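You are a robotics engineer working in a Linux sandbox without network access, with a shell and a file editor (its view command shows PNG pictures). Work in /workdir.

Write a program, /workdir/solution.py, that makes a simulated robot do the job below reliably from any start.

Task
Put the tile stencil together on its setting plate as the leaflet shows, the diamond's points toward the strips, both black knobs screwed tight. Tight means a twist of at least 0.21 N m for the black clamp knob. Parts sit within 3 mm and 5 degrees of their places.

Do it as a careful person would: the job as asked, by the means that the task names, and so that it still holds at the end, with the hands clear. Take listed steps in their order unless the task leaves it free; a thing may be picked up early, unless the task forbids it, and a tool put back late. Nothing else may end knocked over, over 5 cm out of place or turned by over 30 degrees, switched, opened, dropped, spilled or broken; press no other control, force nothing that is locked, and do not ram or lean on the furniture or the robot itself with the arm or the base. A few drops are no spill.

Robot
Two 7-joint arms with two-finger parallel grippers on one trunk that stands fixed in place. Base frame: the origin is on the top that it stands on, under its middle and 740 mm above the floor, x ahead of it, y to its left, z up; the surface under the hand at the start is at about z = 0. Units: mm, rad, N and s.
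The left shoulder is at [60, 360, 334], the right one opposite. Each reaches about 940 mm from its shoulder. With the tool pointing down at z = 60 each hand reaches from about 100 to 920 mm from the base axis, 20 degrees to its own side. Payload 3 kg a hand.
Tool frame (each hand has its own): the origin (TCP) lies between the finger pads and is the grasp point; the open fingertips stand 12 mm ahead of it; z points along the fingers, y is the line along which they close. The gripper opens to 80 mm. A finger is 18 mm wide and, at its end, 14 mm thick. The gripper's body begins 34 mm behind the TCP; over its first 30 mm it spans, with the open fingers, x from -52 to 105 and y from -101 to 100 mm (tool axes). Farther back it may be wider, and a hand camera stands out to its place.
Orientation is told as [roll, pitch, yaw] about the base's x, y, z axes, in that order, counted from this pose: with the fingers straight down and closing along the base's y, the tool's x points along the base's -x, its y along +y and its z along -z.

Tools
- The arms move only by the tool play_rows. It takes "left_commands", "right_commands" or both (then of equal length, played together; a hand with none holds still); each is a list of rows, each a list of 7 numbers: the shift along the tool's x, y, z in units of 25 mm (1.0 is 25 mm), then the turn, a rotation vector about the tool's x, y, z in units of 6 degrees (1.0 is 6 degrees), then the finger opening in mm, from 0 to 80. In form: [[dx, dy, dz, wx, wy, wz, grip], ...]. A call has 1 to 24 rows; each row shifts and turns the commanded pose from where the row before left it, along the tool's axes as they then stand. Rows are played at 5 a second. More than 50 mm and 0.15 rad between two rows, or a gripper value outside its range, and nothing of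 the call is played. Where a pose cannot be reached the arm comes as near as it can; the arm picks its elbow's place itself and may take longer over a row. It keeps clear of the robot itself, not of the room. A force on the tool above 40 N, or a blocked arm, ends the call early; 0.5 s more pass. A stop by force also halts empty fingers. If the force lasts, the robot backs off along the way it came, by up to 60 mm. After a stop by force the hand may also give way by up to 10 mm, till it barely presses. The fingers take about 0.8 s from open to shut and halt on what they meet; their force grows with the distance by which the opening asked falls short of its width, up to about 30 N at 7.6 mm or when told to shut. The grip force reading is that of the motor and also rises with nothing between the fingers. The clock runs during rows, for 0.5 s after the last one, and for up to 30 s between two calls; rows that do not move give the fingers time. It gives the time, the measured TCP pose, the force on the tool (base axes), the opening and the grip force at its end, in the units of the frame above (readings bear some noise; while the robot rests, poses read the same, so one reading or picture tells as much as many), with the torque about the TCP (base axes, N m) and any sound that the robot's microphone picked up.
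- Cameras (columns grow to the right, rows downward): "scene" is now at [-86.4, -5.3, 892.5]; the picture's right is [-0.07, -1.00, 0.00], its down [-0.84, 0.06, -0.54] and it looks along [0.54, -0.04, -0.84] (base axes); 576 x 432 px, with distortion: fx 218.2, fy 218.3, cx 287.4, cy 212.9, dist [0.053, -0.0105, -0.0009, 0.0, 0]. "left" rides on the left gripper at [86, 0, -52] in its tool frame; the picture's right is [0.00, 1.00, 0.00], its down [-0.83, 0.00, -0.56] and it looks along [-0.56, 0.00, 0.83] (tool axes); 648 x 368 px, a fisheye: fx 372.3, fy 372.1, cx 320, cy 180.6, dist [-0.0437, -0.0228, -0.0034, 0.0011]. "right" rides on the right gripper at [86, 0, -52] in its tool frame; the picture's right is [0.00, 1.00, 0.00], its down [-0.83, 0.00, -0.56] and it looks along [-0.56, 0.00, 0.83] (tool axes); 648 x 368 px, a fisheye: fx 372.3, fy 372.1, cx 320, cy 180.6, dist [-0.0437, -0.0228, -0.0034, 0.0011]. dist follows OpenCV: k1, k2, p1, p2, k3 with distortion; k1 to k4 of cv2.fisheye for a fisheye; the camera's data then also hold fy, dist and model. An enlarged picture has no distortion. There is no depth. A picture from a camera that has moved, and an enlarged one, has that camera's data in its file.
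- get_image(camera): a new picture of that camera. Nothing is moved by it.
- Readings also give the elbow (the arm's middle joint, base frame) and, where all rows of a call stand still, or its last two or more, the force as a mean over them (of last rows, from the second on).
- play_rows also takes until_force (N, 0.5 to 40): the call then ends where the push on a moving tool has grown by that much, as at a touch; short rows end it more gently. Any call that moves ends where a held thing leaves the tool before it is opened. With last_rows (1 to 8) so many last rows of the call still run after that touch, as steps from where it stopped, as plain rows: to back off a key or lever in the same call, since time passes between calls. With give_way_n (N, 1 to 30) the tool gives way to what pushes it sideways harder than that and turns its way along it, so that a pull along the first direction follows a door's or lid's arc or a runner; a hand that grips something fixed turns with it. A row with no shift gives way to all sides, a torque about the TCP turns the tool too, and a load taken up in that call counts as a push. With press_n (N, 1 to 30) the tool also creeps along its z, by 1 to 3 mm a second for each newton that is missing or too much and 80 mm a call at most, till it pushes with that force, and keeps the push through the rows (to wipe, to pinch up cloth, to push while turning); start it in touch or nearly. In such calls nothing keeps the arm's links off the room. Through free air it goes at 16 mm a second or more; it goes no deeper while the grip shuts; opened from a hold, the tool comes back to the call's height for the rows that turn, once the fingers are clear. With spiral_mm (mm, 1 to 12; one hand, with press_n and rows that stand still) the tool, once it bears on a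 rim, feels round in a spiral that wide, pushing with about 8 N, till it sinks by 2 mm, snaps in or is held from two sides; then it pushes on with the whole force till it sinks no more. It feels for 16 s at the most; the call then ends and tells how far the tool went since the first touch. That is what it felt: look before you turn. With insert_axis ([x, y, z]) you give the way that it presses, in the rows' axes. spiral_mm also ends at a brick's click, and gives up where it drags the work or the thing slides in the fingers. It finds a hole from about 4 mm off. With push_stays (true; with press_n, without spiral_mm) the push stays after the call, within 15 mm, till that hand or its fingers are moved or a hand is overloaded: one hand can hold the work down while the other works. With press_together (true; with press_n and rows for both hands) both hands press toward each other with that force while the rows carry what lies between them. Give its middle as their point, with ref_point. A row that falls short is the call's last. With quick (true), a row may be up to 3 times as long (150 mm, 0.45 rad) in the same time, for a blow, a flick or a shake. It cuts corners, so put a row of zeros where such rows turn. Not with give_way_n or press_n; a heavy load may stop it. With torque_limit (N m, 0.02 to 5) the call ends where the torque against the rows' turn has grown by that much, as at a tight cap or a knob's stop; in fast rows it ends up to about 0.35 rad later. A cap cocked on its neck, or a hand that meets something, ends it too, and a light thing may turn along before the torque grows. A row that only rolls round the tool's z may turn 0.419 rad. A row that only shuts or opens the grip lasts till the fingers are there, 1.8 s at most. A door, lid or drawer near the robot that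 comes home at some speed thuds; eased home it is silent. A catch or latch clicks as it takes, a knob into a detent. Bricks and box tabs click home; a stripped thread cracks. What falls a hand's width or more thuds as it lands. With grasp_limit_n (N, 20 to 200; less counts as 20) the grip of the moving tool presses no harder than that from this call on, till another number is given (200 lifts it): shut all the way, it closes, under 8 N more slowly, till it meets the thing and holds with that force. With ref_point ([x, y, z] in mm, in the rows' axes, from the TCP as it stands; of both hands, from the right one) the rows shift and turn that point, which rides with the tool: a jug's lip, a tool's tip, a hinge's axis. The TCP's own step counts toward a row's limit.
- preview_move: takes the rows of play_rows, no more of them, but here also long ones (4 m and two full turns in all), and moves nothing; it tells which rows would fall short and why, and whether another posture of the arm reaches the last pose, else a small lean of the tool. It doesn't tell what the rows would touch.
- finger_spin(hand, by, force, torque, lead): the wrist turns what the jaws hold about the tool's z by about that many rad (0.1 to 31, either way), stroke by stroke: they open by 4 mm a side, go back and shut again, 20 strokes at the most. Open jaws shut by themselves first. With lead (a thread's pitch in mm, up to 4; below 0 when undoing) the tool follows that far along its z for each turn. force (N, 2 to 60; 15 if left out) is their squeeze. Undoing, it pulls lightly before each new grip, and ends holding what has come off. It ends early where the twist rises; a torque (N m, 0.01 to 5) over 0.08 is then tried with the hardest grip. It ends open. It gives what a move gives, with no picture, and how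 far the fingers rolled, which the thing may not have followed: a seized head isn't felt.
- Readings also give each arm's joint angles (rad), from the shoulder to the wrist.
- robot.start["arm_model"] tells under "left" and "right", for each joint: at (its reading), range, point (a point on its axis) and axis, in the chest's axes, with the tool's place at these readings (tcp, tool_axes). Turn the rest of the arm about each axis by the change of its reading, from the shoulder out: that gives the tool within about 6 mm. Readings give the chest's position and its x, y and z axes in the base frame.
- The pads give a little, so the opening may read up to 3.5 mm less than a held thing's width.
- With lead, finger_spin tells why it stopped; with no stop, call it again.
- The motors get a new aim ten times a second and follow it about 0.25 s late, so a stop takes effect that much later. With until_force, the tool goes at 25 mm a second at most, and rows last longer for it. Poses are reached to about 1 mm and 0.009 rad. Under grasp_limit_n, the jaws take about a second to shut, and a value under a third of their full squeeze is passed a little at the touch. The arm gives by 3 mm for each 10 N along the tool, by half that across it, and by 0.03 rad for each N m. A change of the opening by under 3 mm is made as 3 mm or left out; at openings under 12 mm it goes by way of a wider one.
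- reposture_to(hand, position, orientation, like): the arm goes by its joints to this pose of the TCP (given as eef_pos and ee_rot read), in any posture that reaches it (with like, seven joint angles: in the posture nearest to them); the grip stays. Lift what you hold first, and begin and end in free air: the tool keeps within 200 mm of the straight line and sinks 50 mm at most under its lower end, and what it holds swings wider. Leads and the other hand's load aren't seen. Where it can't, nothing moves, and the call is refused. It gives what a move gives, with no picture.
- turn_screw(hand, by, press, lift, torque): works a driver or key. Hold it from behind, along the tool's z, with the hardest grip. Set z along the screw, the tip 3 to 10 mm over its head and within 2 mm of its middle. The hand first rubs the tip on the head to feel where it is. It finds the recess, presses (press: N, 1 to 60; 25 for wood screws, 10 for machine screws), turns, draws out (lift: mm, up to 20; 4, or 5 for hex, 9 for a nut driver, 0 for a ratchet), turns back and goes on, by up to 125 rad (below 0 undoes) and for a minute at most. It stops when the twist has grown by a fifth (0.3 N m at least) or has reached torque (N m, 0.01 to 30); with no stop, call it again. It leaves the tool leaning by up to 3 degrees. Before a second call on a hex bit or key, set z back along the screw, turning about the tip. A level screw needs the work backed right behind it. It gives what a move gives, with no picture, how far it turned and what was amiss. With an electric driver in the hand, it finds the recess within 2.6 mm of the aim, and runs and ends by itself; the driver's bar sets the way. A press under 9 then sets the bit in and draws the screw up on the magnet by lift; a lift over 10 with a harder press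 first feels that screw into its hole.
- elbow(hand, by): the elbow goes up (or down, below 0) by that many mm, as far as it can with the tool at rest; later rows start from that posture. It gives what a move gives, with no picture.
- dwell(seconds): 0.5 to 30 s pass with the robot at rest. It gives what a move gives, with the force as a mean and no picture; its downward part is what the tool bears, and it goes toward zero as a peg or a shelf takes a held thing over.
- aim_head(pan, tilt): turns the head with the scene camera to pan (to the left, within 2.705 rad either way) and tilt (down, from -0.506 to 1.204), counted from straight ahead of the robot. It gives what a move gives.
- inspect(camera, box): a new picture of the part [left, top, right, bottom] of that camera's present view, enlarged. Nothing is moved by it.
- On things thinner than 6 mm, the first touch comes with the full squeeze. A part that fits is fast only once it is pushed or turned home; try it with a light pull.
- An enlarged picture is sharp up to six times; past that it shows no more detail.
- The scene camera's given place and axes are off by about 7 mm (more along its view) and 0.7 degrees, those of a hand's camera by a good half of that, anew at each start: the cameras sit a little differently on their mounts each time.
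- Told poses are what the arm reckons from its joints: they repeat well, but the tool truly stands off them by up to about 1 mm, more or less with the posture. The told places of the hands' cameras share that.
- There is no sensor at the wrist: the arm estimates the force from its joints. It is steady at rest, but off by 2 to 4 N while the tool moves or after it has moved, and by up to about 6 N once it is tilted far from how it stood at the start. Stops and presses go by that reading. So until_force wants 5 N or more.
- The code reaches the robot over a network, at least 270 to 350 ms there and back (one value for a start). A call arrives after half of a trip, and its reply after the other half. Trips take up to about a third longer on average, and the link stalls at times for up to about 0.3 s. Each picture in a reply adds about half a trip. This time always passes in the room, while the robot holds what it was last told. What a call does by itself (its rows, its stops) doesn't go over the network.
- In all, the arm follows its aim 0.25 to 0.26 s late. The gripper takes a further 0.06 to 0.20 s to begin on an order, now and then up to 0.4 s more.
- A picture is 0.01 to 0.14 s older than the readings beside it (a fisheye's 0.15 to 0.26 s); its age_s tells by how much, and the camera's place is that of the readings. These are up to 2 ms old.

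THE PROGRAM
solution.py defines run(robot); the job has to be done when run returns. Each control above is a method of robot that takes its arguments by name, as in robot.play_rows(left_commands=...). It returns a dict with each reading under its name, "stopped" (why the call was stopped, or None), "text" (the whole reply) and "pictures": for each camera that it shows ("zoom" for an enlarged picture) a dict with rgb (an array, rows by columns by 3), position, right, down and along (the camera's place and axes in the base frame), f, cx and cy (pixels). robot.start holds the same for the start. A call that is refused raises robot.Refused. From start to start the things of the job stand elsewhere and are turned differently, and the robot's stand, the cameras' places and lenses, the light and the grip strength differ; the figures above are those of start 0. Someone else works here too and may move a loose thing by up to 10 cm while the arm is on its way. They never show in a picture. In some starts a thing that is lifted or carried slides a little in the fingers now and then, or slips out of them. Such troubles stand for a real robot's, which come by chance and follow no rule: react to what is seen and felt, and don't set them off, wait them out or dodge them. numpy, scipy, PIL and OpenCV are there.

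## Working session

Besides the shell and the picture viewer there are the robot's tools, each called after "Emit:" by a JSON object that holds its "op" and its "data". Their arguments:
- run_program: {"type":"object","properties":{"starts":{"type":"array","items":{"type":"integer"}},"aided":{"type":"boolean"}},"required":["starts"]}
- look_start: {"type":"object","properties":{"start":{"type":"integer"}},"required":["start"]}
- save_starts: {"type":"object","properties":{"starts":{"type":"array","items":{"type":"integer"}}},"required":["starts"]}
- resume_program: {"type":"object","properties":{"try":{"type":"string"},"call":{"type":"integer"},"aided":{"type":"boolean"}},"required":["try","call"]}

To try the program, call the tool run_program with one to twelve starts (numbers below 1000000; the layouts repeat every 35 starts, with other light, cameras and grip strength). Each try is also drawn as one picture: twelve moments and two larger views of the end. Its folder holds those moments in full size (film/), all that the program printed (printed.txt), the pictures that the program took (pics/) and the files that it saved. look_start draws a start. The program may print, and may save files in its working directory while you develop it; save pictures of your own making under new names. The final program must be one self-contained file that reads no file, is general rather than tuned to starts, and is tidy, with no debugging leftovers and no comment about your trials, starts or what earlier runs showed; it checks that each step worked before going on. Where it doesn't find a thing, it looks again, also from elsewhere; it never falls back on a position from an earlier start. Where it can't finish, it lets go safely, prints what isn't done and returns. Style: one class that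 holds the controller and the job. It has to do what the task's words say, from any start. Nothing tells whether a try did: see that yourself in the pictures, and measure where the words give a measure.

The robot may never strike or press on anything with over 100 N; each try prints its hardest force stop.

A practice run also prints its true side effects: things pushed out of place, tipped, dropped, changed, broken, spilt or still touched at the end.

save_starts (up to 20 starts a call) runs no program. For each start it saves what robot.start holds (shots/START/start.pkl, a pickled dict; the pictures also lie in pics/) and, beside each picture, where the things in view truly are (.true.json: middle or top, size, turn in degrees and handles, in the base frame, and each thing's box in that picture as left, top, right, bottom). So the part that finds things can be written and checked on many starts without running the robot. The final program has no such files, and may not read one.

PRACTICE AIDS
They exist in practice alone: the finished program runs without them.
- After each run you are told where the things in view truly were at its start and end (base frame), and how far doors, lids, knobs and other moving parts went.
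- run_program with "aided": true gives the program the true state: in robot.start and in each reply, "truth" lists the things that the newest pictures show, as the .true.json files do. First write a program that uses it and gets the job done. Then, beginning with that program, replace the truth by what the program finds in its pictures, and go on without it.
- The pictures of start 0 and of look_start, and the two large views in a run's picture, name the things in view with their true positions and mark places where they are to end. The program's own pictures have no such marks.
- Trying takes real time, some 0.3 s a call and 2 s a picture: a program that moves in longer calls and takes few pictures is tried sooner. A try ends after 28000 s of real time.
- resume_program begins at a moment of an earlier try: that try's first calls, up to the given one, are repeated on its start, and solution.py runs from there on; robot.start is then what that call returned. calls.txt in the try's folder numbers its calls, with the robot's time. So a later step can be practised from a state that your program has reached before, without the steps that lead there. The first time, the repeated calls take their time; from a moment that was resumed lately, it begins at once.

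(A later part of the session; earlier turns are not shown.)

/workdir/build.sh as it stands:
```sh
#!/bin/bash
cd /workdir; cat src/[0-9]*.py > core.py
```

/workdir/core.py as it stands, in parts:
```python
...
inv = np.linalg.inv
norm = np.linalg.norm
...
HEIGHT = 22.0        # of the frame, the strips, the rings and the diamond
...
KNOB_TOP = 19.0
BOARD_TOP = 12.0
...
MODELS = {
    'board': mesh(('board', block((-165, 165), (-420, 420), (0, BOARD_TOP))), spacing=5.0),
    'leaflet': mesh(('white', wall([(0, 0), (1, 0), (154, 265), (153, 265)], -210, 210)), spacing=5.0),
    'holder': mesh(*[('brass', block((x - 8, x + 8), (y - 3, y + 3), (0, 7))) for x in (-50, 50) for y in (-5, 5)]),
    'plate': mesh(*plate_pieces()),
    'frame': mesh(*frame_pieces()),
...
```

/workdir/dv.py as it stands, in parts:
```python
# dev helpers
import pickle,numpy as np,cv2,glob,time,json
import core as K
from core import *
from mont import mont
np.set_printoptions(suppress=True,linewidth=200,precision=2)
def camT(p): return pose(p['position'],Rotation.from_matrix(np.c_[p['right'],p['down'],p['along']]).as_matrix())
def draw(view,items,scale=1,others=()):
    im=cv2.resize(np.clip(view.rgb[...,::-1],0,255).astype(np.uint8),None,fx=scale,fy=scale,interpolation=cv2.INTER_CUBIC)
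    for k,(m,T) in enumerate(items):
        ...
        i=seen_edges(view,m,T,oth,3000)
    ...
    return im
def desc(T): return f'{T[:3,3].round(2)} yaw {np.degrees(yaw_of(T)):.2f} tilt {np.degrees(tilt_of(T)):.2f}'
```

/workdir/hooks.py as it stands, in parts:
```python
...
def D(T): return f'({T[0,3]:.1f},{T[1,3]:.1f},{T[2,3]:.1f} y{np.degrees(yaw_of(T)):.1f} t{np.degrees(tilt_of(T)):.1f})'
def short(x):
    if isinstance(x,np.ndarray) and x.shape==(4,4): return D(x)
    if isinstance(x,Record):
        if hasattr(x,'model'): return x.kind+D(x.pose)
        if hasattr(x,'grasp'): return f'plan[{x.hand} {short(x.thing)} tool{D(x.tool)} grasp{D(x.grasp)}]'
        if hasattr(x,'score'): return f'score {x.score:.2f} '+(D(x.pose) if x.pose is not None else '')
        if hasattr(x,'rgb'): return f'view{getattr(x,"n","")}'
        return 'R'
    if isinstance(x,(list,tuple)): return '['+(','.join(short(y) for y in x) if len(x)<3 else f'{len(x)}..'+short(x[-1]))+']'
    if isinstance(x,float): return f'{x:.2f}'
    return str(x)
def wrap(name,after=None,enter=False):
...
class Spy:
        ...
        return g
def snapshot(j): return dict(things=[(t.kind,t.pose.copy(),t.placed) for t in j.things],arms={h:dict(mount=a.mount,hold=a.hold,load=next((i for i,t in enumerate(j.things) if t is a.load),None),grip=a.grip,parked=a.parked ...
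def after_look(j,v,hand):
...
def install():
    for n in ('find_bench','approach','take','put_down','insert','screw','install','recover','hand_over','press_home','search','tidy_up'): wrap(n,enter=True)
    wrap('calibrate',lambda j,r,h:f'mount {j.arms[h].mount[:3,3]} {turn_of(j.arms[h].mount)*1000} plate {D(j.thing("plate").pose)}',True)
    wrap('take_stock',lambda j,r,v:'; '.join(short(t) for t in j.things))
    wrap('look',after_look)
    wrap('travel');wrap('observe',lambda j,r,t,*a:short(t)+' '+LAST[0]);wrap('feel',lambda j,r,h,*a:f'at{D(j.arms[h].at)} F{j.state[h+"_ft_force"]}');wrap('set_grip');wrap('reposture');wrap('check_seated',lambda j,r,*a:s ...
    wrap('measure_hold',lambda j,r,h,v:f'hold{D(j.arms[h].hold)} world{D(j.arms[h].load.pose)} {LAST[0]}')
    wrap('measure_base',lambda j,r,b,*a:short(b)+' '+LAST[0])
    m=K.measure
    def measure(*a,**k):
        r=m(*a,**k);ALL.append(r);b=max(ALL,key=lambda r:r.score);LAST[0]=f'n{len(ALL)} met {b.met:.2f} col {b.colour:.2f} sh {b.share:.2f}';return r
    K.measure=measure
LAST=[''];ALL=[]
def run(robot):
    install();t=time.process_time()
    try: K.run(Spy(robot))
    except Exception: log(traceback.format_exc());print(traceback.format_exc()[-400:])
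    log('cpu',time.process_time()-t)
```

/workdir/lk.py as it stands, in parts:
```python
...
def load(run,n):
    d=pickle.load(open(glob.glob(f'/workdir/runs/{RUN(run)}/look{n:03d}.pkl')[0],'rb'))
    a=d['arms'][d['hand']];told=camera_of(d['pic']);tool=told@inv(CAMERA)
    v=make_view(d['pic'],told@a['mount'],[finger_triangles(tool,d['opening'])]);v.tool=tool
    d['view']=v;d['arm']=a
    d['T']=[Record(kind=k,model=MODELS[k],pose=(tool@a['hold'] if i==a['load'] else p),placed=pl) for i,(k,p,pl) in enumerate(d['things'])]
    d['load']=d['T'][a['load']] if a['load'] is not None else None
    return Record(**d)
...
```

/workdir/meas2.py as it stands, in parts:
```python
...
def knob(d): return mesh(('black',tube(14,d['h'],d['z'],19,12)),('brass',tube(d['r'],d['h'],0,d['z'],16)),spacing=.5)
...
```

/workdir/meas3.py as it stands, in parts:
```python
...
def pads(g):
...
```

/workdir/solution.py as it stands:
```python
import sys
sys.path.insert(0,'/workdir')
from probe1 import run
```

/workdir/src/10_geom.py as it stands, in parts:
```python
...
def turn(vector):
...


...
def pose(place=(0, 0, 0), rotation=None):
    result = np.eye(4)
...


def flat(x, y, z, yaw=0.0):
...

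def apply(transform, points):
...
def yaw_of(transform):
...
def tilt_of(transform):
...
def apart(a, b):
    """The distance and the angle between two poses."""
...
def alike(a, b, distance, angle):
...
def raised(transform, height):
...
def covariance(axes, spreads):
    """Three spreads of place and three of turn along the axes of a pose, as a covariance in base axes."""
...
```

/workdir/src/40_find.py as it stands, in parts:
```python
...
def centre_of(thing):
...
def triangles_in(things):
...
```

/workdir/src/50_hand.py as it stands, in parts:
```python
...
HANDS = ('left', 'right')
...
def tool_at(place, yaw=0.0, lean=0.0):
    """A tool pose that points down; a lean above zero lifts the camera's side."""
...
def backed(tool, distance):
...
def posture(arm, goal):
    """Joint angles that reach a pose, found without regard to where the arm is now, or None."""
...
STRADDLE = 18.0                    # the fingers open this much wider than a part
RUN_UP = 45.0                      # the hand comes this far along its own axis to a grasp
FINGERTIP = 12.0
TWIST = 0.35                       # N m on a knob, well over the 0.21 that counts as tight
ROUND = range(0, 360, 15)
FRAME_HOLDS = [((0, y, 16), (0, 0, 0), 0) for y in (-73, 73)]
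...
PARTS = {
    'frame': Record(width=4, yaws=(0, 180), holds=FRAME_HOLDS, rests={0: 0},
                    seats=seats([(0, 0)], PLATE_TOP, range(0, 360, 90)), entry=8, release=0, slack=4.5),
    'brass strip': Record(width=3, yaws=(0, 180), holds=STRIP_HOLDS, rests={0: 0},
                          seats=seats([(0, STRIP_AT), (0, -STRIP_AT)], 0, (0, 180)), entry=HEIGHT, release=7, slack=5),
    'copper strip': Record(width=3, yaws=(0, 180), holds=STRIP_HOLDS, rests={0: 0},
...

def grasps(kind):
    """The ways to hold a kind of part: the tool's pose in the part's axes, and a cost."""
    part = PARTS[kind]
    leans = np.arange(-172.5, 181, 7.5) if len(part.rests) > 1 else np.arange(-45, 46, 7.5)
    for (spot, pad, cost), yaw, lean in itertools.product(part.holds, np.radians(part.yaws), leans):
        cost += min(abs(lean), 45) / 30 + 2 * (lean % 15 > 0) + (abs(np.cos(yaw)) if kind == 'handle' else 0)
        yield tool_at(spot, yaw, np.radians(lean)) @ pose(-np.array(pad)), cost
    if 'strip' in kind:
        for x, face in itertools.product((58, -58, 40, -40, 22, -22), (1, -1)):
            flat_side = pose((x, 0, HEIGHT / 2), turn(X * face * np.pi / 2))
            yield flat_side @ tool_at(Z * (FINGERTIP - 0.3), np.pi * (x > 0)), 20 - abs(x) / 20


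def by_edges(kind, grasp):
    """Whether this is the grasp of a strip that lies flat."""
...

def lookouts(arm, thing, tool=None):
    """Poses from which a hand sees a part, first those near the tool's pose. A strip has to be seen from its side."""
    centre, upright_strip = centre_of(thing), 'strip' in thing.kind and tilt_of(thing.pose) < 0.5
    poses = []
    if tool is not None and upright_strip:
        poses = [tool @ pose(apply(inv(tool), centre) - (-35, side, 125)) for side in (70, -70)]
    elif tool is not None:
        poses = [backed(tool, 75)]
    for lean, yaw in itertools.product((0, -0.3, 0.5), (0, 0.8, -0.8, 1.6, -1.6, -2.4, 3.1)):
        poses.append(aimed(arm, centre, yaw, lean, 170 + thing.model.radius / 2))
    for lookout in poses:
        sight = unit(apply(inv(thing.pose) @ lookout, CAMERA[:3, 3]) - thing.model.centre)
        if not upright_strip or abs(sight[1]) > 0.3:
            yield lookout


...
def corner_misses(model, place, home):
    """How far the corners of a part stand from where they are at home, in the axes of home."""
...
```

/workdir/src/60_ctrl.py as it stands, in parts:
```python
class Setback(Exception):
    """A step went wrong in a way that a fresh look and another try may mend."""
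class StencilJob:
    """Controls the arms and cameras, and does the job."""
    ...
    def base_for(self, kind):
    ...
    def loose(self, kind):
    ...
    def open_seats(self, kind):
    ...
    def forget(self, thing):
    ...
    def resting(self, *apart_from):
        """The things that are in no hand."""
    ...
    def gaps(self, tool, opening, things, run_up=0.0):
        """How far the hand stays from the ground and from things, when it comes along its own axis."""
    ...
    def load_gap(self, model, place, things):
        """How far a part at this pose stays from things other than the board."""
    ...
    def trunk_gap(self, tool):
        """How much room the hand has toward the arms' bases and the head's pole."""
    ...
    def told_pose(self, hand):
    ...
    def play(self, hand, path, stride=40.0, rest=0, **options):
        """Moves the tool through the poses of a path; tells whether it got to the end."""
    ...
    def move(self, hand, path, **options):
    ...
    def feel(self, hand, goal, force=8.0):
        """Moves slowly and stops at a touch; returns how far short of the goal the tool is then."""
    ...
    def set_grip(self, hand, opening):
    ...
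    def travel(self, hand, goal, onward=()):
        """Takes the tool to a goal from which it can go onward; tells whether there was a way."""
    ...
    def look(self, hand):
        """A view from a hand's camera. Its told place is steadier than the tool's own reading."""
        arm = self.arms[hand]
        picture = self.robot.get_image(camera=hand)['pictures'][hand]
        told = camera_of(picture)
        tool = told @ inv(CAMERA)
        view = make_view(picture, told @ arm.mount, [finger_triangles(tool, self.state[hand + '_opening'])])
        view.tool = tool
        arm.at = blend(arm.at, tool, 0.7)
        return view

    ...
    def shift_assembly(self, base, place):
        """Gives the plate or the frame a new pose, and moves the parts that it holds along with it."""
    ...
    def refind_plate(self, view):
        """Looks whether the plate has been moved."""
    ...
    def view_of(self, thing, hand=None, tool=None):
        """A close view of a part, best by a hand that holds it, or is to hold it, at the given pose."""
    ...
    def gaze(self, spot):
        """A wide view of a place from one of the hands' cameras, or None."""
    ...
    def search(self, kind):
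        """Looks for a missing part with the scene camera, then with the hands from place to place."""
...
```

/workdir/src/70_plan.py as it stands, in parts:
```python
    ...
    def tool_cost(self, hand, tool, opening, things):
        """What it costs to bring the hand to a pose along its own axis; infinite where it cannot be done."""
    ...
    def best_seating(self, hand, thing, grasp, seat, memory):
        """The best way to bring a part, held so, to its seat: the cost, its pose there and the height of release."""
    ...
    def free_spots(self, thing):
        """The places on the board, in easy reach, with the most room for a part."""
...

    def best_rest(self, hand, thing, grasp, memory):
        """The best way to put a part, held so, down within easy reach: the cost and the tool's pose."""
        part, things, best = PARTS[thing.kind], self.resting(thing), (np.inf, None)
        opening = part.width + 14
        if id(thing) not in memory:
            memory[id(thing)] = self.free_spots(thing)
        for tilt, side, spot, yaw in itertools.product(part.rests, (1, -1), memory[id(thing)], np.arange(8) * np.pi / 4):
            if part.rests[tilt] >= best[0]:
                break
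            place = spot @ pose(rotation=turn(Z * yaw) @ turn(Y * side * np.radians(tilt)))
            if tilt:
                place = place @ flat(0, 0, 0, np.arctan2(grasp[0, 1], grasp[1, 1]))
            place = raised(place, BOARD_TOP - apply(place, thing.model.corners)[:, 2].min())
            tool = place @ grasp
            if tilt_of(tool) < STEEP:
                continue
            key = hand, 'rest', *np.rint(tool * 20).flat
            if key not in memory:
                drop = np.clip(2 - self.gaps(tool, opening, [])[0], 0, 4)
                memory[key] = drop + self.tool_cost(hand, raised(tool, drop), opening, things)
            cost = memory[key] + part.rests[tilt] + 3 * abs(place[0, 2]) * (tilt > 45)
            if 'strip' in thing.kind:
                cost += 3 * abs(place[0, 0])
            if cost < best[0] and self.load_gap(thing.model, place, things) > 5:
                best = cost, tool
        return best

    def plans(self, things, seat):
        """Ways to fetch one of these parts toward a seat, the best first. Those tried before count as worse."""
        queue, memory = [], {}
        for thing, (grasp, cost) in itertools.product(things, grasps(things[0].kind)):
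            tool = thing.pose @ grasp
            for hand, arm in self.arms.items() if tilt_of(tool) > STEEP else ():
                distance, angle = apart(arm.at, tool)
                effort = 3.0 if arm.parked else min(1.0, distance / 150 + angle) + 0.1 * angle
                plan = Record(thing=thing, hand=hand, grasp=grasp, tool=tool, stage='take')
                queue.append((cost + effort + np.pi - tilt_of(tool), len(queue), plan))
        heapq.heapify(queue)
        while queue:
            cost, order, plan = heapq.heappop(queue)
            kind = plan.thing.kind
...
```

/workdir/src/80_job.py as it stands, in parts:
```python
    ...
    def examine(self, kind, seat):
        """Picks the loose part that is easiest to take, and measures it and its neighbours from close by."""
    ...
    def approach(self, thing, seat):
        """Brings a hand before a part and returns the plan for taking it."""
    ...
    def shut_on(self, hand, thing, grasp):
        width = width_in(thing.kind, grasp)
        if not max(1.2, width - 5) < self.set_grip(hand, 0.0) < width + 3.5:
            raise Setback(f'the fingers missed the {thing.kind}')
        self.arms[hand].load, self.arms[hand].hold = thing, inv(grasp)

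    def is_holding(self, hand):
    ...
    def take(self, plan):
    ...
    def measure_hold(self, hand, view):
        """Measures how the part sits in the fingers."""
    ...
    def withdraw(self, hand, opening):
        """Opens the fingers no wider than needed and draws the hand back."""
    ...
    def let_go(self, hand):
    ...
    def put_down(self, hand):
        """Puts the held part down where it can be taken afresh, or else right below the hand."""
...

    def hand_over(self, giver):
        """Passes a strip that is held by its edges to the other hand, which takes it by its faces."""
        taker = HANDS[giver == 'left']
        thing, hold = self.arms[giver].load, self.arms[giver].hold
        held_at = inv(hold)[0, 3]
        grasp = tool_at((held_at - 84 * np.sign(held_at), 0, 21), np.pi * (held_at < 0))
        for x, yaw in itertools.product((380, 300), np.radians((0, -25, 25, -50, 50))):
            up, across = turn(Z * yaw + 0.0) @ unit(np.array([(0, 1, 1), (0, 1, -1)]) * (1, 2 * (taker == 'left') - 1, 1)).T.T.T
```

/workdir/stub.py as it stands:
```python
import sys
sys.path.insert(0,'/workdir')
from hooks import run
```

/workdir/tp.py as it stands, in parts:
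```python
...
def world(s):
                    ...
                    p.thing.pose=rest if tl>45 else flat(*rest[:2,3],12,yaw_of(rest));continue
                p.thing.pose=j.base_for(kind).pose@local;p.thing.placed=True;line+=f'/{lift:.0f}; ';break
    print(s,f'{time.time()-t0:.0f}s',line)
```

```bash
cd /workdir && python3 - <<'E'
p='src/80_job.py';s=open(p).read()
s=s[:s.index("    def hand_over(")]+'''    def hand_over(self, giver):
        """Passes a strip that is held by its edges to the other hand, which takes it by its faces."""
        taker, side = ('right', -1) if giver == 'left' else ('left', 1)
        thing, held = self.arms[giver].load, inv(self.arms[giver].hold)
        grasp = tool_at((-55 * np.sign(held[0, 3]), 0, HEIGHT), np.pi * (held[0, 3] < 0))
        slant = pose(rotation=turn(-X * side * np.pi / 4)) @ flat(0, 0, 0, np.pi * (held[1, 2] * side < 0))
        places = [flat(x, 0, 230, yaw) @ slant for x in (330, 400, 470) for yaw in np.radians(range(-60, 61, 20))]
        costs = [self.tool_cost(taker, p @ grasp, 40, []) + self.tool_cost(giver, p @ held, 40, []) for p in places]
        for choice in np.argsort(costs)[:6]:
            tool = places[choice] @ grasp
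            if self.travel(giver, places[choice] @ held):
                self.arms[taker].grip = 40.0
                if self.travel(taker, backed(tool, RUN_UP), [tool]):
                    break
        else:
            raise Setback(f'found no way to hand the {thing.kind} over')
        self.feel(taker, tool)
        self.shut_on(taker, thing, grasp)
        self.arms[giver].load = None
        self.withdraw(giver, HEIGHT + 25)
        return taker

    # ------------------------------------------------------------ seating

    def measure_base(self, base, view):
        """Measures the plate, or the frame on it; tells whether it is where it was thought to be."""
        others = triangles_in(t for t in self.things if t is not base and t.kind != 'board')
        found = measure(base.model, base.pose, view, others, 3, (3, 3, 0.5, 0.003, 0.003, 0.03))
        if found.score > 0.35:
            self.shift_assembly(base, found.pose)
        return found.score > 0.35

    def line_up(self, hand, local):
        """Brings the held part just over its seat by sight; tells whether hold and seat stayed as planned."""
        arm = self.arms[hand]
        thing, planned = arm.load, arm.hold
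        base, entry = self.base_for(thing.kind), PARTS[thing.kind].entry
        for glance in range(6):
            view = self.look(hand)
            self.measure_hold(hand, view)
            if not self.measure_base(base, view):
                self.move(hand, [raised(arm.at, 110)], stride=20, rest=2)
                self.refind_plate(self.look(hand))
                return False
            if not alike(planned, arm.hold, 3, 0.06):
                return False
            misses = corner_misses(thing.model, thing.pose, base.pose @ local)
            if np.abs(misses[:, :2]).max() < 0.4 + 0.08 * glance and misses[:, 2].max() < entry + 5:
                break
            tool = base.pose @ local @ inv(arm.hold)
            detour = [raised(arm.at, 3)] if misses[:, 2].min() < entry + 5 else []
            self.move(hand, detour + [raised(tool, entry + 6), raised(tool, entry + 2.5)], stride=8, rest=2)
        return True

    def feel_round(self, hand, goal):
        """Lets the held part feel for its hole; returns how far over the goal the tool is then."""
        arm = self.arms[hand]
        self.play(hand, [], rest=5, press_n=9, spiral_mm=3, insert_axis=(-arm.at[2, :3]).tolist())
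        arm.at = self.told_pose(hand)
        return arm.at[2, 3] - goal[2, 3]

    def insert(self, hand, seat):
        """Lowers the held part into a seat; tells whether that can be done as it is held."""
        arm = self.arms[hand]
        thing, part, base = arm.load, PARTS[arm.load.kind], self.base_for(arm.load.kind)
        for attempt in range(4):
            _, local, release = self.best_seating(hand, thing, inv(arm.hold), seat, {})
            if local is None:
                return False
            tool = base.pose @ local @ inv(arm.hold)
            if not self.travel(hand, raised(tool, part.entry + 20), [raised(tool, release)]):
                return False
            if not self.line_up(hand, local):
                continue
            tool = base.pose @ local @ inv(arm.hold)
            short = self.feel(hand, raised(tool, release))
            if short > part.slack and attempt and self.is_holding(hand):
                short = self.feel_round(hand, raised(tool, release))
            if not self.is_holding(hand):
                raise Setback(f'the {thing.kind} slipped out of the fingers')
            if short < part.slack:
                return True
            self.move(hand, [raised(arm.at, tool[2, 3] + part.entry + 8 - arm.at[2, 3])], stride=5)
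        raise Setback(f'the {thing.kind} would not go in')

    def screw(self, hand, knob):
        """Turns the knob between the fingers until it is tight."""
        arm = self.arms[hand]
        arm.load = None
        for _ in range(5):
            self.state = self.robot.finger_spin(hand=hand, by=31, force=20, torque=TWIST, lead=1.0)
            arm.at, arm.grip = self.told_pose(hand), self.state[hand + '_opening']
            if self.state['stopped']:
                break
        knob.tight = 'rose to the torque' in str(self.state['stopped'])
        self.withdraw(hand, PARTS['knob'].width + 13)

    def reach_over(self, hand, thing, tools, opening, height):
        """Brings the hand over the first of the poses that it can come down to, and returns that pose."""
        self.arms[hand].grip = opening
        for tool in tools:
            if self.tool_cost(hand, raised(tool, height), opening, self.resting(thing)) < np.inf:
                if self.travel(hand, raised(tool, height + 25), [tool]):
                    return tool
        raise Setback(f'found no way to the {thing.kind} in its seat')

    def tighten(self, hand, knob, home):
        """Takes a knob that sits on its stud, and screws it down."""
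        height = np.clip(knob.pose[2, 3] - home[2, 3], 0, PARTS['knob'].slack)
        tools = [tool_at(home[:3, 3] + Z * (KNOB_TOP + height), yaw) for yaw in np.radians(ROUND)]
        tools.sort(key=lambda tool: apart(tool, self.arms[hand].at)[1])
        self.feel(hand, self.reach_over(hand, knob, tools, PARTS['knob'].width + STRADDLE, 0))
        self.screw(hand, knob)

    def press_home(self, hand, thing, home):
        """Presses a part down with the fingertips, and turns the diamond true; tells whether they got down."""
        part, top = PARTS[thing.kind], thing.model.corners[:, 2].max()
        twist = yaw_of(inv(home) @ thing.pose) if thing.kind == 'diamond' else 0.0
        across, opening = (90, 60.0) if 'strip' in thing.kind else (0, part.width - 22.0)
        slope = inv(home)[:2, :3] @ thing.pose[:3, 2]
        yaws = sorted(np.radians(part.yaws) + np.radians(across), key=lambda yaw: -abs(slope @ turn(Z * yaw)[:2, 1]))
        tools = [home @ tool_at(Z * (top + FINGERTIP), yaw + twist) for yaw in yaws]
        tool = self.reach_over(hand, thing, tools, opening, 4)
        short = self.feel(hand, raised(tool, -3), 12.0) - 3
        if abs(twist) > 0.03:
            self.play(hand, [self.arms[hand].at @ flat(0, 0, 0, twist)], press_n=8)
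        self.arms[hand].at = self.told_pose(hand)
        self.move(hand, [raised(self.arms[hand].at, 30)], stride=10)
        return short < 1.8

    def home_of(self, thing, seat):
        """Of a seat's equivalent poses, the one that is nearest to the part's."""
        return min((self.base_for(thing.kind).pose @ local for local in seat), key=lambda p: apart(p, thing.pose)[1])

    def measure_in_seat(self, thing, seat, view):
        """Measures a part that should be in a seat: whether it is there, its height over it and its turn."""
        self.measure_base(self.base_for(thing.kind), view)
        home = self.home_of(thing, seat)
        others = triangles_in(t for t in self.resting(thing) if t.kind != 'board')
        sigma = covariance(home, (0.8, 0.6, 4, 0.005 if 'strip' in thing.kind else 0.05, 0.05, 0.1))
        starts = [home, home @ flat(0, 0, 0, yaw_of(inv(home) @ thing.pose))]
        for height, pitch in itertools.product((4, 8, 13), (0, 1, -1) if thing.model.radius > 50 else (0,)):
            starts.append(home @ pose(Z * height, turn(Y * pitch * height / 80)))
        fits = [measure(thing.model, start, view, others, 3, sigma) for start in starts]
        best = max(fits, key=lambda found: found.score * (1.15 if found is fits[0] else 1))
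        there = best.score > 0.35
        return Record(there=there, pose=best.pose, home=home, share=best.share,
                      height=corner_misses(thing.model, best.pose, home)[:, 2].max(),
                      twist=abs(yaw_of(inv(home) @ best.pose)) * (thing.kind == 'diamond'))

    def confirm(self, thing, seat, hand=None, tool=None):
        """Checks that a part is down in a seat, and presses or screws it home where it is not."""
        thing.seat, pressed = None, False
        for attempt in range(4):
            view = self.view_of(thing, hand, tool)
            seen = self.measure_in_seat(thing, seat, view)
            if not seen.there:
                break
            thing.pose = seen.pose
            down = seen.height < (3.5 if pressed else 2.0)
            if down and seen.twist < 0.05 and (thing.tight or thing.kind != 'knob'):
                thing.pose, thing.seat = seen.pose if thing.kind == 'frame' else seen.home, seat
                break
            if attempt == 3 or thing.kind == 'frame':
                break
            if thing.kind == 'knob':
                self.tighten(view.hand, thing, seen.home)
            else:
                pressed = self.press_home(view.hand, thing, seen.home)
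        return thing.seat is not None

    def review(self):
        """Looks over all that sits in the frame, and sees to any part that has come up again."""
        view = self.gaze(centre_of(self.thing('frame')))
        parts = [t for t in self.things if t.seat and t.kind != 'frame']
        for thing, seen in [(t, self.measure_in_seat(t, t.seat, view)) for t in parts if view]:
            if not seen.there or seen.height > 2.5 or seen.twist > 0.06:
                self.confirm(thing, thing.seat)

    # ------------------------------------------------------------ the job

    def install(self, kind, seat):
        """One try at filling a seat. A part that cannot be seated as it is held is put down to be taken afresh."""
        if not self.loose(kind):
            self.search(kind)
        thing = self.examine(kind, seat)
        for other in self.open_seats(kind):
            if alike(self.home_of(thing, other), thing.pose, 10, 0.8) and self.confirm(thing, other):
                return
        plan = self.approach(thing, seat)
        hand = plan.hand
        self.take(plan)
        if by_edges(kind, plan.grasp):
            return self.put_down(self.hand_over(hand))
        if not self.insert(hand, seat):
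            return self.put_down(hand)
        tool = self.arms[hand].at
        if kind == 'knob':
            thing.pose = self.home_of(thing, seat)
            self.screw(hand, thing)
        else:
            self.let_go(hand)
        if not self.confirm(thing, seat, hand, tool):
            raise Setback(f'the {kind} did not go home')

    def free_hand(self, hand):
        """Puts down what a hand still holds, and draws it back from the work."""
        arm = self.arms[hand]
        if self.is_holding(hand):
            self.play(hand, [raised(arm.at, 25)], stride=6)
            return self.put_down(hand)
        if arm.load:
            self.forget(arm.load)
            arm.load = None
        if not arm.parked and arm.at[2, 3] < 110:
            opening = self.state[hand + '_opening']
            self.withdraw(hand, opening + 13 * (opening > arm.grip + 1))

    def attempt(self, action, *arguments):
        """Carries out an action; tells whether it went without a setback. After one, the hands are freed."""
        try:
            action(*arguments)
            return True
        except (Setback, self.robot.Refused) as setback:
            print(f'Setback: {setback}')
        for hand in HANDS * 2 if action != self.free_hand else ():
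            self.attempt(self.free_hand, hand)
        return False

    def next_step(self):
        return next(((kind, seat) for kind in PARTS for seat in self.open_seats(kind)), None)

    def assemble(self):
        """Works through the leaflet until all is done or one kind of part has had its tries."""
        tries = {kind: 7 + 3 * len(part.seats) for kind, part in PARTS.items()}
        setbacks, reviewed = 0, False
        while self.next_step():
            kind, seat = self.next_step()
            if kind == 'handle' and not reviewed:
                reviewed = True
                self.attempt(self.review)
                continue
            if not tries[kind]:
                return
            tries[kind] -= 1
            setbacks = 0 if self.attempt(self.install, kind, seat) else setbacks + 1
            if setbacks and setbacks % 2 == 0:
                self.attempt(self.survey)

    def run(self):
        if any(self.attempt(self.find_bench) for _ in range(4)):
            self.assemble()
        for hand in HANDS:
            self.attempt(self.park, hand)
        for kind in PARTS:
            if self.open_seats(kind):
                print(f'Not done: {len(self.open_seats(kind))} x {kind}')


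def run(robot):
    StencilJob(robot).run()
'''
s=s.replace("for x, face","for x, face")
open(p,'w').write(s)
p='src/50_hand.py';s=open(p).read()
s=s.replace("itertools.product((58, -58, 40, -40, 22, -22), (1, -1))","itertools.product((58, -58, 42, -42), (1, -1))")
s=s.replace("FINGERTIP = 12.0\n","FINGERTIP = 12.0\nSTEEP = 2.2                        # the least angle between the tool's z and the vertical at a grasp\n")
open(p,'w').write(s)
p='src/60_ctrl.py';s=open(p).read()
s=s.replace("        view.tool = tool\n","        view.hand, view.tool = hand, tool\n")
open(p,'w').write(s)

p='hooks.py';s=open(p).read()
s=s.replace("t.pose.copy(),t.placed)","t.pose.copy(),t.seat is not None)").replace("dict(mount=a.mount,hold=a.hold,","dict(mount=a.mount,hold=a.hold,first_hold=a.first_hold,")
s=s.replace("        if hasattr(x,'rgb')","        if hasattr(x,'there'): return f'there {x.there} h{x.height:.1f} tw{np.degrees(x.twist):.1f}'\n        if hasattr(x,'rgb')")
s=s.replace("('find_bench','approach','take','put_down','insert','screw','install','recover','hand_over','press_home','search','tidy_up')","('find_bench','examine','approach','take','put_down','insert','screw','install','hand_over','press_home','search','survey','tighten','confirm','review','line_up')")
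s=s.replace(""";wrap('check_seated',lambda j,r,*a:str(np.round(np.hstack(j.seen),2)));wrap('free_hands',enter=True)""",""";wrap('feel_round',lambda j,r,h,*a:j.state['text'].split('clock')[0][:300]);wrap('gauge_strip',lambda j,r,h:f'hold{D(j.arms[h].hold)} {LAST[0]}');wrap('measure_in_seat',lambda j,r,*a:'scores '+' '.join(f'{x.score:.2f}' for x in ALL)+f' sh{r.share:.2f}')""")
s=s.replace("    try: K.run(Spy(robot))","    try:\n        import provoke;provoke.install(robot);K.run(Spy(robot))")
open(p,'w').write(s)
p='lk.py';s=open(p).read()
s=s.replace("v.tool=tool","v.tool=tool;v.hand=d['hand']");open(p,'w').write(s)
open('provoke.py','w').write("def install(robot): pass\n")
p='tp.py';s=open(p).read()
s=s.replace("p.thing.placed=True","p.thing.seat=seat");open(p,'w').write(s)
E
./build.sh; cp stub.py solution.py; export OMP_NUM_THREADS=1 OPENBLAS_NUM_THREADS=1; (timeout 550 python3 tp.py 17 9 11 4 > a.txt 2>&1 &  timeout 550 python3 tp.py 19 3 13 23 24 > b.txt 2>&1; wait); cat a.txt b.txt
```

```text
17 24s fra l0/0; bra l0/0; bra r0 rest0> bra r0/0; cop r0/0; cop r0/0; rin r15(5s)/13; rin r15/13; rin r30(4s)/15; rin r30/15; dia r82 rest30> dia r15/13; han r15/0; kno l0/0; kno l30 rest0> kno l0/0; 
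9 12s fra r0/0; bra l0/0; bra l38/0; cop l15/0; cop l30/0; rin l15/13; rin l0/11; rin l0/11; rin l0/11; dia l0/11; han l0/0; kno l0/0; kno l30 rest0> kno l0/0; 
11 13s fra r0/0; bra l0/0; bra l38/0; cop l15/0; cop l30/0; rin l0/11; rin l0/11; rin l0/11; rin l15/13; dia l15/13; han l0/0; kno l0/0; kno l30 rest0> kno l0/0; 
4 14s fra r0/0; bra l0/0; bra l38/0; cop l15/0; cop l30/0; rin l0/11; rin l0/11; rin l15/13; rin l30/15; dia l30/15; han l0/0; kno l0/0; kno l30 rest0> kno l0/0; 
19 15s fra l0/0; bra l0/0; bra l38/0; cop l15/0; cop l30/0; rin l15(4s)/13; rin l0/11; rin l0/11; rin l15/13; dia l15/13; han l0/0; kno l0/0; kno l30 rest0> kno l0/0; 
3 26s fra r0/0; bra r15/0; bra r45 rest0> bra r0/0; cop r0/0; cop r0/0; rin r0/11; rin r0/11; rin r0/11; rin r30/15; dia l0/11; han l0/0; kno l0/0; kno l150 rest105> kno l60(9s) rest15> kno l0/0; 
13 22s fra r0/0; bra r0/0; bra r0 rest0> bra r0/0; cop r0/0; cop r0/0; rin r0/11; rin r15/13; rin r30/15; rin l0/11; dia l0/11; han l0/0; kno l15(4s) rest0> kno l0/0; knob NONE[array([ 207., -381.,   12.])]; 
23 17s fra r0/0; bra l0/0; bra l38/0; cop l15/0; cop l30/0; rin l0/11; rin l15/13; rin l0/11; rin l15/13; dia l0/11; han l0/0; kno l0/0; kno l30(4s) rest0> kno l0/0; 
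24 11s fra l0/0; bra l0/0; bra l38/0; cop l15/0; cop l30/0; rin l0/11; rin l0/11; rin l0/11; rin l0/11; dia l0/11; han l0/0; kno l0/0; knob NONE[array([ 168., -236.,   14.])]; 
```

```bash
cd /workdir && export OMP_NUM_THREADS=1 OPENBLAS_NUM_THREADS=1; cat > t7.py <<'E'
from tp import *
import collections
for s,at in ((13,(207,-381)),(24,(168,-236))):
    j=world(s)
    k=min(j.loose('knob'),key=lambda t:norm(centre_of(t)[:2]-at))
    j.things=[t for t in j.things if t.kind in('board','plate','frame','leaflet') or t is k]
    f=j.thing('frame');f.pose=j.thing('plate').pose@flat(0,0,6)
    print(s,desc(k.pose),'axis',k.pose[:3,2],'board',desc(j.thing('board').pose))
    why=collections.Counter()
    for g,c in grasps('knob'):
        T=k.pose@g
        if tilt_of(T)<STEEP: continue
        for h in HANDS:
            if j.trunk_gap(T)<=0: why['trunk']+=1;continue
            gr,ga=j.gaps(T,45.5,j.resting(),45)
            if gr<.8: why['ground']+=1;continue
            if ga<.8: why['gap']+=1;continue
            if j.tool_cost(h,T,45.5,j.resting())==np.inf: why['ik'+h]+=1;continue
            r=j.best_rest(h,k,g,{})
            why[('ok' if r[1] is not None else 'norest')+h+f'{180-np.degrees(tilt_of(g)):.0f}']+=1
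    print(why)
E
timeout 550 python3 t7.py
```

```text
13 [ 209.14 -381.      2.49] yaw -0.00 tilt 13.00 axis [-0.22  0.    0.97] board [353.  50.   0.] yaw 0.00 tilt 0.00
Counter({'trunk': 2956, 'ground': 418, 'ikleft': 3, 'ikright': 3})
24 [ 177.38 -237.49   13.5 ] yaw -54.00 tilt 90.00 axis [-0.99  0.16  0.  ] board [353. 150.   0.] yaw 0.00 tilt 0.00
Counter({'trunk': 1398, 'ground': 302})
```

```bash
cd /workdir && python3 - <<'E'
def edit(p,*pairs):
    s=open(p).read()
    for a,b in pairs:
        assert s.count(a)==1,(p,s.count(a),a)
        s=s.replace(a,b)
    open(p,'w').write(s)
s=open('src/50_hand.py').read()
edit('src/50_hand.py',(s[s.index("def grasps(kind)"):s.index("def lookouts(")],'''def proper_grasps(thing):
    """The ways to hold a part by the faces meant for it: the tool's pose in the part's axes, and a cost."""
    part = PARTS[thing.kind]
    leans = np.arange(-172.5, 181, 7.5) if len(part.rests) > 1 else np.arange(-45, 46, 7.5)
    for (spot, pad, cost), yaw, lean in itertools.product(part.holds, np.radians(part.yaws), leans):
        cost += min(abs(lean), 45) / 30 + 2 * (lean % 15 > 0) + (abs(np.cos(yaw)) if thing.kind == 'handle' else 0)
        yield tool_at(spot, yaw, np.radians(lean)) @ pose(-np.array(pad)), cost


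def makeshift_grasps(thing):
    """Other ways to pick a part up: a strip that lies flat by its edges, a small part however it lies."""
    if 'strip' in thing.kind:
        for x, face, lean in itertools.product((58, -58, 42, -42), (1, -1), (0, 0.2, -0.2)):
            flat_side = pose((x, 0, HEIGHT / 2), turn(X * face * np.pi / 2))
            tool = tool_at((0, 0, 0), np.pi * (x > 0), lean) @ pose(-Z * (FINGERTIP - 0.3 + 9 * abs(lean)))
            yield flat_side @ tool, 20 * abs(lean) - abs(x) / 20
    elif thing.model.radius < 30:
        leans = np.radians((0, 15, 25, 32, 38, 45, 51))
        for rise, aside, yaw, lean in itertools.product((2, 5, 8), (0, -6, 6), np.radians(ROUND), {*leans, *-leans}):
            tool = tool_at(centre_of(thing) + Z * rise, yaw, lean) @ pose((aside, 0, -8))
            yield inv(thing.pose) @ tool, rise / 3 + abs(aside) / 2


def width_in(kind, grasp):
    """The width of a part between the pads."""
    if kind in ('frame', 'handle'):
        return PARTS[kind].width
    return np.ptp(MODELS[kind].corners @ grasp[:3, 1])


def by_edges(kind, grasp):
    return 'strip' in kind and abs(grasp[2, 1]) > 0.7


def can_seat(kind, grasp):
    """A knob has to lie on the tool's axis to be turned. The end of a strip has to be in the camera's sight."""
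    if kind == 'knob':
        return grasp[2, 2] < -0.998 and norm(grasp[:2, 3]) < 1.8
    if 'strip' in kind:
        return abs(grasp[0, 3]) < 18
    return abs(grasp[2, 1]) < 0.15 and width_in(kind, grasp) < PARTS[kind].width + 4


'''))
s=open('src/70_plan.py').read()
edit('src/70_plan.py',(s[s.index("    def best_rest("):],'''    def best_rest(self, hand, thing, grasp, memory):
        """The best way to put a part, held so, down within easy reach: the cost and the tool's pose."""
        things, opening, best = self.resting(thing), width_in(thing.kind, grasp) + 14, (np.inf, None)
        if id(thing) not in memory:
            memory[id(thing)] = self.free_spots(thing)
        level_pads = turn(Z * np.arctan2(grasp[0, 1], grasp[1, 1]))
        rests = [(cost, turn(Y * side * np.radians(tilt)) @ level_pads)
                 for tilt, cost in PARTS[thing.kind].rests.items() for side in ((1, -1) if tilt else (1,))]
        rests.append((20, thing.pose[:3, :3]))
        for (cost, stance), spot, yaw in itertools.product(rests, memory[id(thing)], np.arange(8) * np.pi / 4):
            if cost >= best[0]:
                break
            place = spot @ pose(rotation=turn(Z * yaw) @ stance)
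            place = raised(place, BOARD_TOP - apply(place, thing.model.corners)[:, 2].min())
            tool = place @ grasp
            if tilt_of(tool) < STEEP:
                continue
            key = hand, 'rest', *np.rint(tool * 20).flat
            if key not in memory:
                drop = np.clip(2 - self.gaps(tool, opening, [])[0], 0, 4)
                memory[key] = drop + self.tool_cost(hand, raised(tool, drop), opening, things)
            cost += memory[key] + 3 * abs(place[0, 0] if 'strip' in thing.kind else place[0, 2] * (place[2, 2] < 0.7))
            if cost < best[0] and self.load_gap(thing.model, place, things) > 5:
                best = cost, tool
        return best

    def plans(self, things, seat):
        """Ways to fetch one of these parts toward a seat, the best first."""
        yield from self.ranked(things, seat, proper_grasps)
        yield from self.ranked(things, seat, makeshift_grasps)

    def ranked(self, things, seat, grasps):
        """Works out the cost of each grasp stage by stage, only as far as it may still be the best."""
        queue, memory = [], {}
        for thing in things:
            for grasp, cost in grasps(thing):
                tool = thing.pose @ grasp
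                for hand, arm in self.arms.items() if tilt_of(tool) > STEEP else ():
                    distance, angle = apart(arm.at, tool)
                    effort = 3.0 if arm.parked else min(1.0, distance / 150 + angle) + 0.1 * angle
                    plan = Record(thing=thing, hand=hand, grasp=grasp, tool=tool, stage='take')
                    queue.append((cost + effort + np.pi - tilt_of(tool), len(queue), plan))
        heapq.heapify(queue)
        while queue:
            cost, order, plan = heapq.heappop(queue)
            if plan.stage == 'take':
                opening = width_in(plan.thing.kind, plan.grasp) + STRADDLE
                extra = self.tool_cost(plan.hand, plan.tool, opening, self.resting())
                extra += 3 * sum(hand == plan.hand and alike(tool, plan.tool, 8, 0.2) for hand, tool in self.tried)
                plan.stage = 'seat' if grasps is proper_grasps else 'ready'
            elif plan.stage == 'seat':
                extra = self.best_seating(plan.hand, plan.thing, plan.grasp, seat, memory)[0]
                plan.stage, extra = ('ready', extra) if extra < np.inf else ('rest', 12)
            elif plan.stage == 'rest':
                extra = self.best_rest(plan.hand, plan.thing, plan.grasp, memory)[0]
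                plan.stage = 'ready'
            else:
                extra = np.inf
                yield plan
            if extra < np.inf:
                heapq.heappush(queue, (cost + extra, order, plan))
'''))
edit('src/80_job.py',('''        width = width_in(thing.kind, grasp)
        if not max(1.2, width - 5) < self.set_grip(hand, 0.0) < width + 3.5:
''','''        if not EMPTY < self.set_grip(hand, 0.0) < width_in(thing.kind, grasp) + 3.5:
'''),('''        arm = self.arms[hand]
        return bool(arm.load) and self.state[hand + '_opening'] > max(1.2, width_in(arm.load.kind, inv(arm.hold)) - 14)
''','''        return bool(self.arms[hand].load) and self.state[hand + '_opening'] > EMPTY
'''))
edit('src/50_hand.py',("FINGERTIP = 12.0\n","FINGERTIP = 12.0\nEMPTY = 1.2                        # shut fingers that read less than this hold nothing\n"))
E
./build.sh; export OMP_NUM_THREADS=1 OPENBLAS_NUM_THREADS=1; (timeout 550 python3 tp.py 13 17 5 > a.txt 2>&1 &  timeout 550 python3 tp.py 24 0 > b.txt 2>&1; wait); cat a.txt b.txt
cat > t8.py <<'E'
from tp import *
j=world(5)
for giver in HANDS:
  taker, side = ('right', -1) if giver == 'left' else ('left', 1)
  th=j.loose('brass strip')[0]
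  for held,c in makeshift_grasps(th):
    if c>-2.5: continue
    grasp = tool_at((-55 * np.sign(held[0, 3]), 0, HEIGHT), np.pi * (held[0, 3] < 0))
    slant = pose(rotation=turn(-X * side * np.pi / 4)) @ flat(0, 0, 0, np.pi * (held[1, 2] * side < 0))
    P=[(x,yaw) for x in (330, 400, 470) for yaw in range(-60, 61, 20)]
    places = [flat(x, 0, 230, np.radians(yaw)) @ slant for x,yaw in P]
    costs = [j.tool_cost(taker, p @ grasp, 40, []) + j.tool_cost(giver, p @ held, 40, []) for p in places]
    i=np.argmin(costs);print(giver,held[:3,3].round(),np.isfinite(costs).sum(),P[i],round(costs[i],2),(places[i]@held)[:3,2].round(2),(places[i]@grasp)[:3,2].round(2),posture(j.arms[giver],places[i]@held),posture(j.arms[taker],places[i]@grasp))
E
timeout 100 python3 t8.py
```

```text
13 37s fra r0/0; bra r0/0; bra r0 rest0> bra r0/0; cop r0/0; cop r0/0; rin r0(5s)/11; rin r15(6s)/13; rin r30(6s)/15; rin l0(5s)/11; dia l0/11; han l0/0; kno l15(6s) rest0> kno l0/0; kno l28(6s) rest0> kno l0/0; 
17 30s fra l0/0; bra l0/0; bra r0 rest0> bra r0/0; cop r0/0; cop r0/0; rin r15(6s)/13; rin r15(5s)/13; rin r30(6s)/15; rin r30/15; dia r82 rest30> dia r15/13; han r15/0; kno l0/0; kno l30 rest0> kno l0/0; 
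5 23s fra l0/0; bra l0/0; bra r0 rest0> bra r0/0; cop r0/0; cop r0/0; rin r15(5s)/13; rin r15(5s)/13; rin r30(4s)/15; rin l0/11; dia l0/11; han l0/0; kno l0/0; kno l30 rest0> kno l0/0; 
24 31s fra l0/0; bra l0/0; bra l38/0; cop l15/0; cop l30/0; rin l0(6s)/11; rin l0/11; rin l0/11; rin l0/11; dia l0/11; han l0/0; kno l0/0; kno l127 rest90> kno l60(11s) rest15> kno l0/0; 
0 20s fra r0/0; bra l0/0; bra l38/0; cop l15/0; cop l30/0; rin l15(6s)/13; rin l0/11; rin l0/11; rin l0/11; dia l0/11; han l0/0; kno l0/0; kno l30 rest0> kno l0/0; 
left [ 58. -12.  11.] 4 (470, -60) 1.78 [-0.61 -0.35 -0.71] [ 0.61  0.35 -0.71] [ 0.38  0.19  0.07  2.09  0.62  1.4  -0.87] [-0.03  0.03  0.81  2.69  0.53 -0.39 -1.9 ]
left [58. 12. 11.] 5 (470, 60) 1.48 [ 0.61 -0.35 -0.71] [-0.61  0.35 -0.71] [ 0.15  0.07  0.62  2.64  0.56 -0.38 -1.95] [ 0.36  0.23  0.07  2.04  0.61  1.42 -0.88]
left [-58. -12.  11.] 5 (470, 60) 1.48 [ 0.61 -0.35 -0.71] [-0.61  0.35 -0.71] [ 0.15  0.07  0.62  2.64  0.56 -0.38 -1.95] [ 0.36  0.23  0.07  2.04  0.61  1.42 -0.88]
left [-58.  12.  11.] 4 (470, -60) 1.78 [-0.61 -0.35 -0.71] [ 0.61  0.35 -0.71] [ 0.38  0.19  0.07  2.09  0.62  1.4  -0.87] [-0.03  0.03  0.81  2.69  0.53 -0.39 -1.9 ]
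right [ 58. -12.  11.] 5 (470, -60) 1.48 [ 0.61  0.35 -0.71] [-0.61 -0.35 -0.71] [ 0.15  0.07  0.62  2.64  0.56 -0.38 -1.95] [ 0.36  0.23  0.07  2.04  0.61  1.42 -0.88]
right [58. 12. 11.] 4 (470, 60) 1.78 [-0.61  0.35 -0.71] [ 0.61 -0.35 -0.71] [ 0.38  0.19  0.07  2.09  0.62  1.4  -0.87] [-0.03  0.03  0.81  2.69  0.53 -0.39 -1.9 ]
right [-58. -12.  11.] 4 (470, 60) 1.78 [-0.61  0.35 -0.71] [ 0.61 -0.35 -0.71] [ 0.38  0.19  0.07  2.09  0.62  1.4  -0.87] [-0.03  0.03  0.81  2.69  0.53 -0.39 -1.9 ]
right [-58.  12.  11.] 5 (470, -60) 1.48 [ 0.61  0.35 -0.71] [-0.61 -0.35 -0.71] [ 0.15  0.07  0.62  2.64  0.56 -0.38 -1.95] [ 0.36  0.23  0.07  2.04  0.61  1.42 -0.88]
```

```bash
cd /workdir && sed -i 's/for x in (330, 400, 470) for yaw in np.radians(range(-60, 61, 20))/for x in (380, 440) for yaw in np.radians(range(-80, 81, 10))/' src/80_job.py && ./build.sh && timeout 100 python3 - <<'E'
import hooks;hooks.install();print('ok')
E
python3 -m pyflakes core.py 2>&1 | head; cat solution.py
```

```text
ok
python3.13: No module named pyflakes
import sys
sys.path.insert(0,'/workdir')
from hooks import run
```

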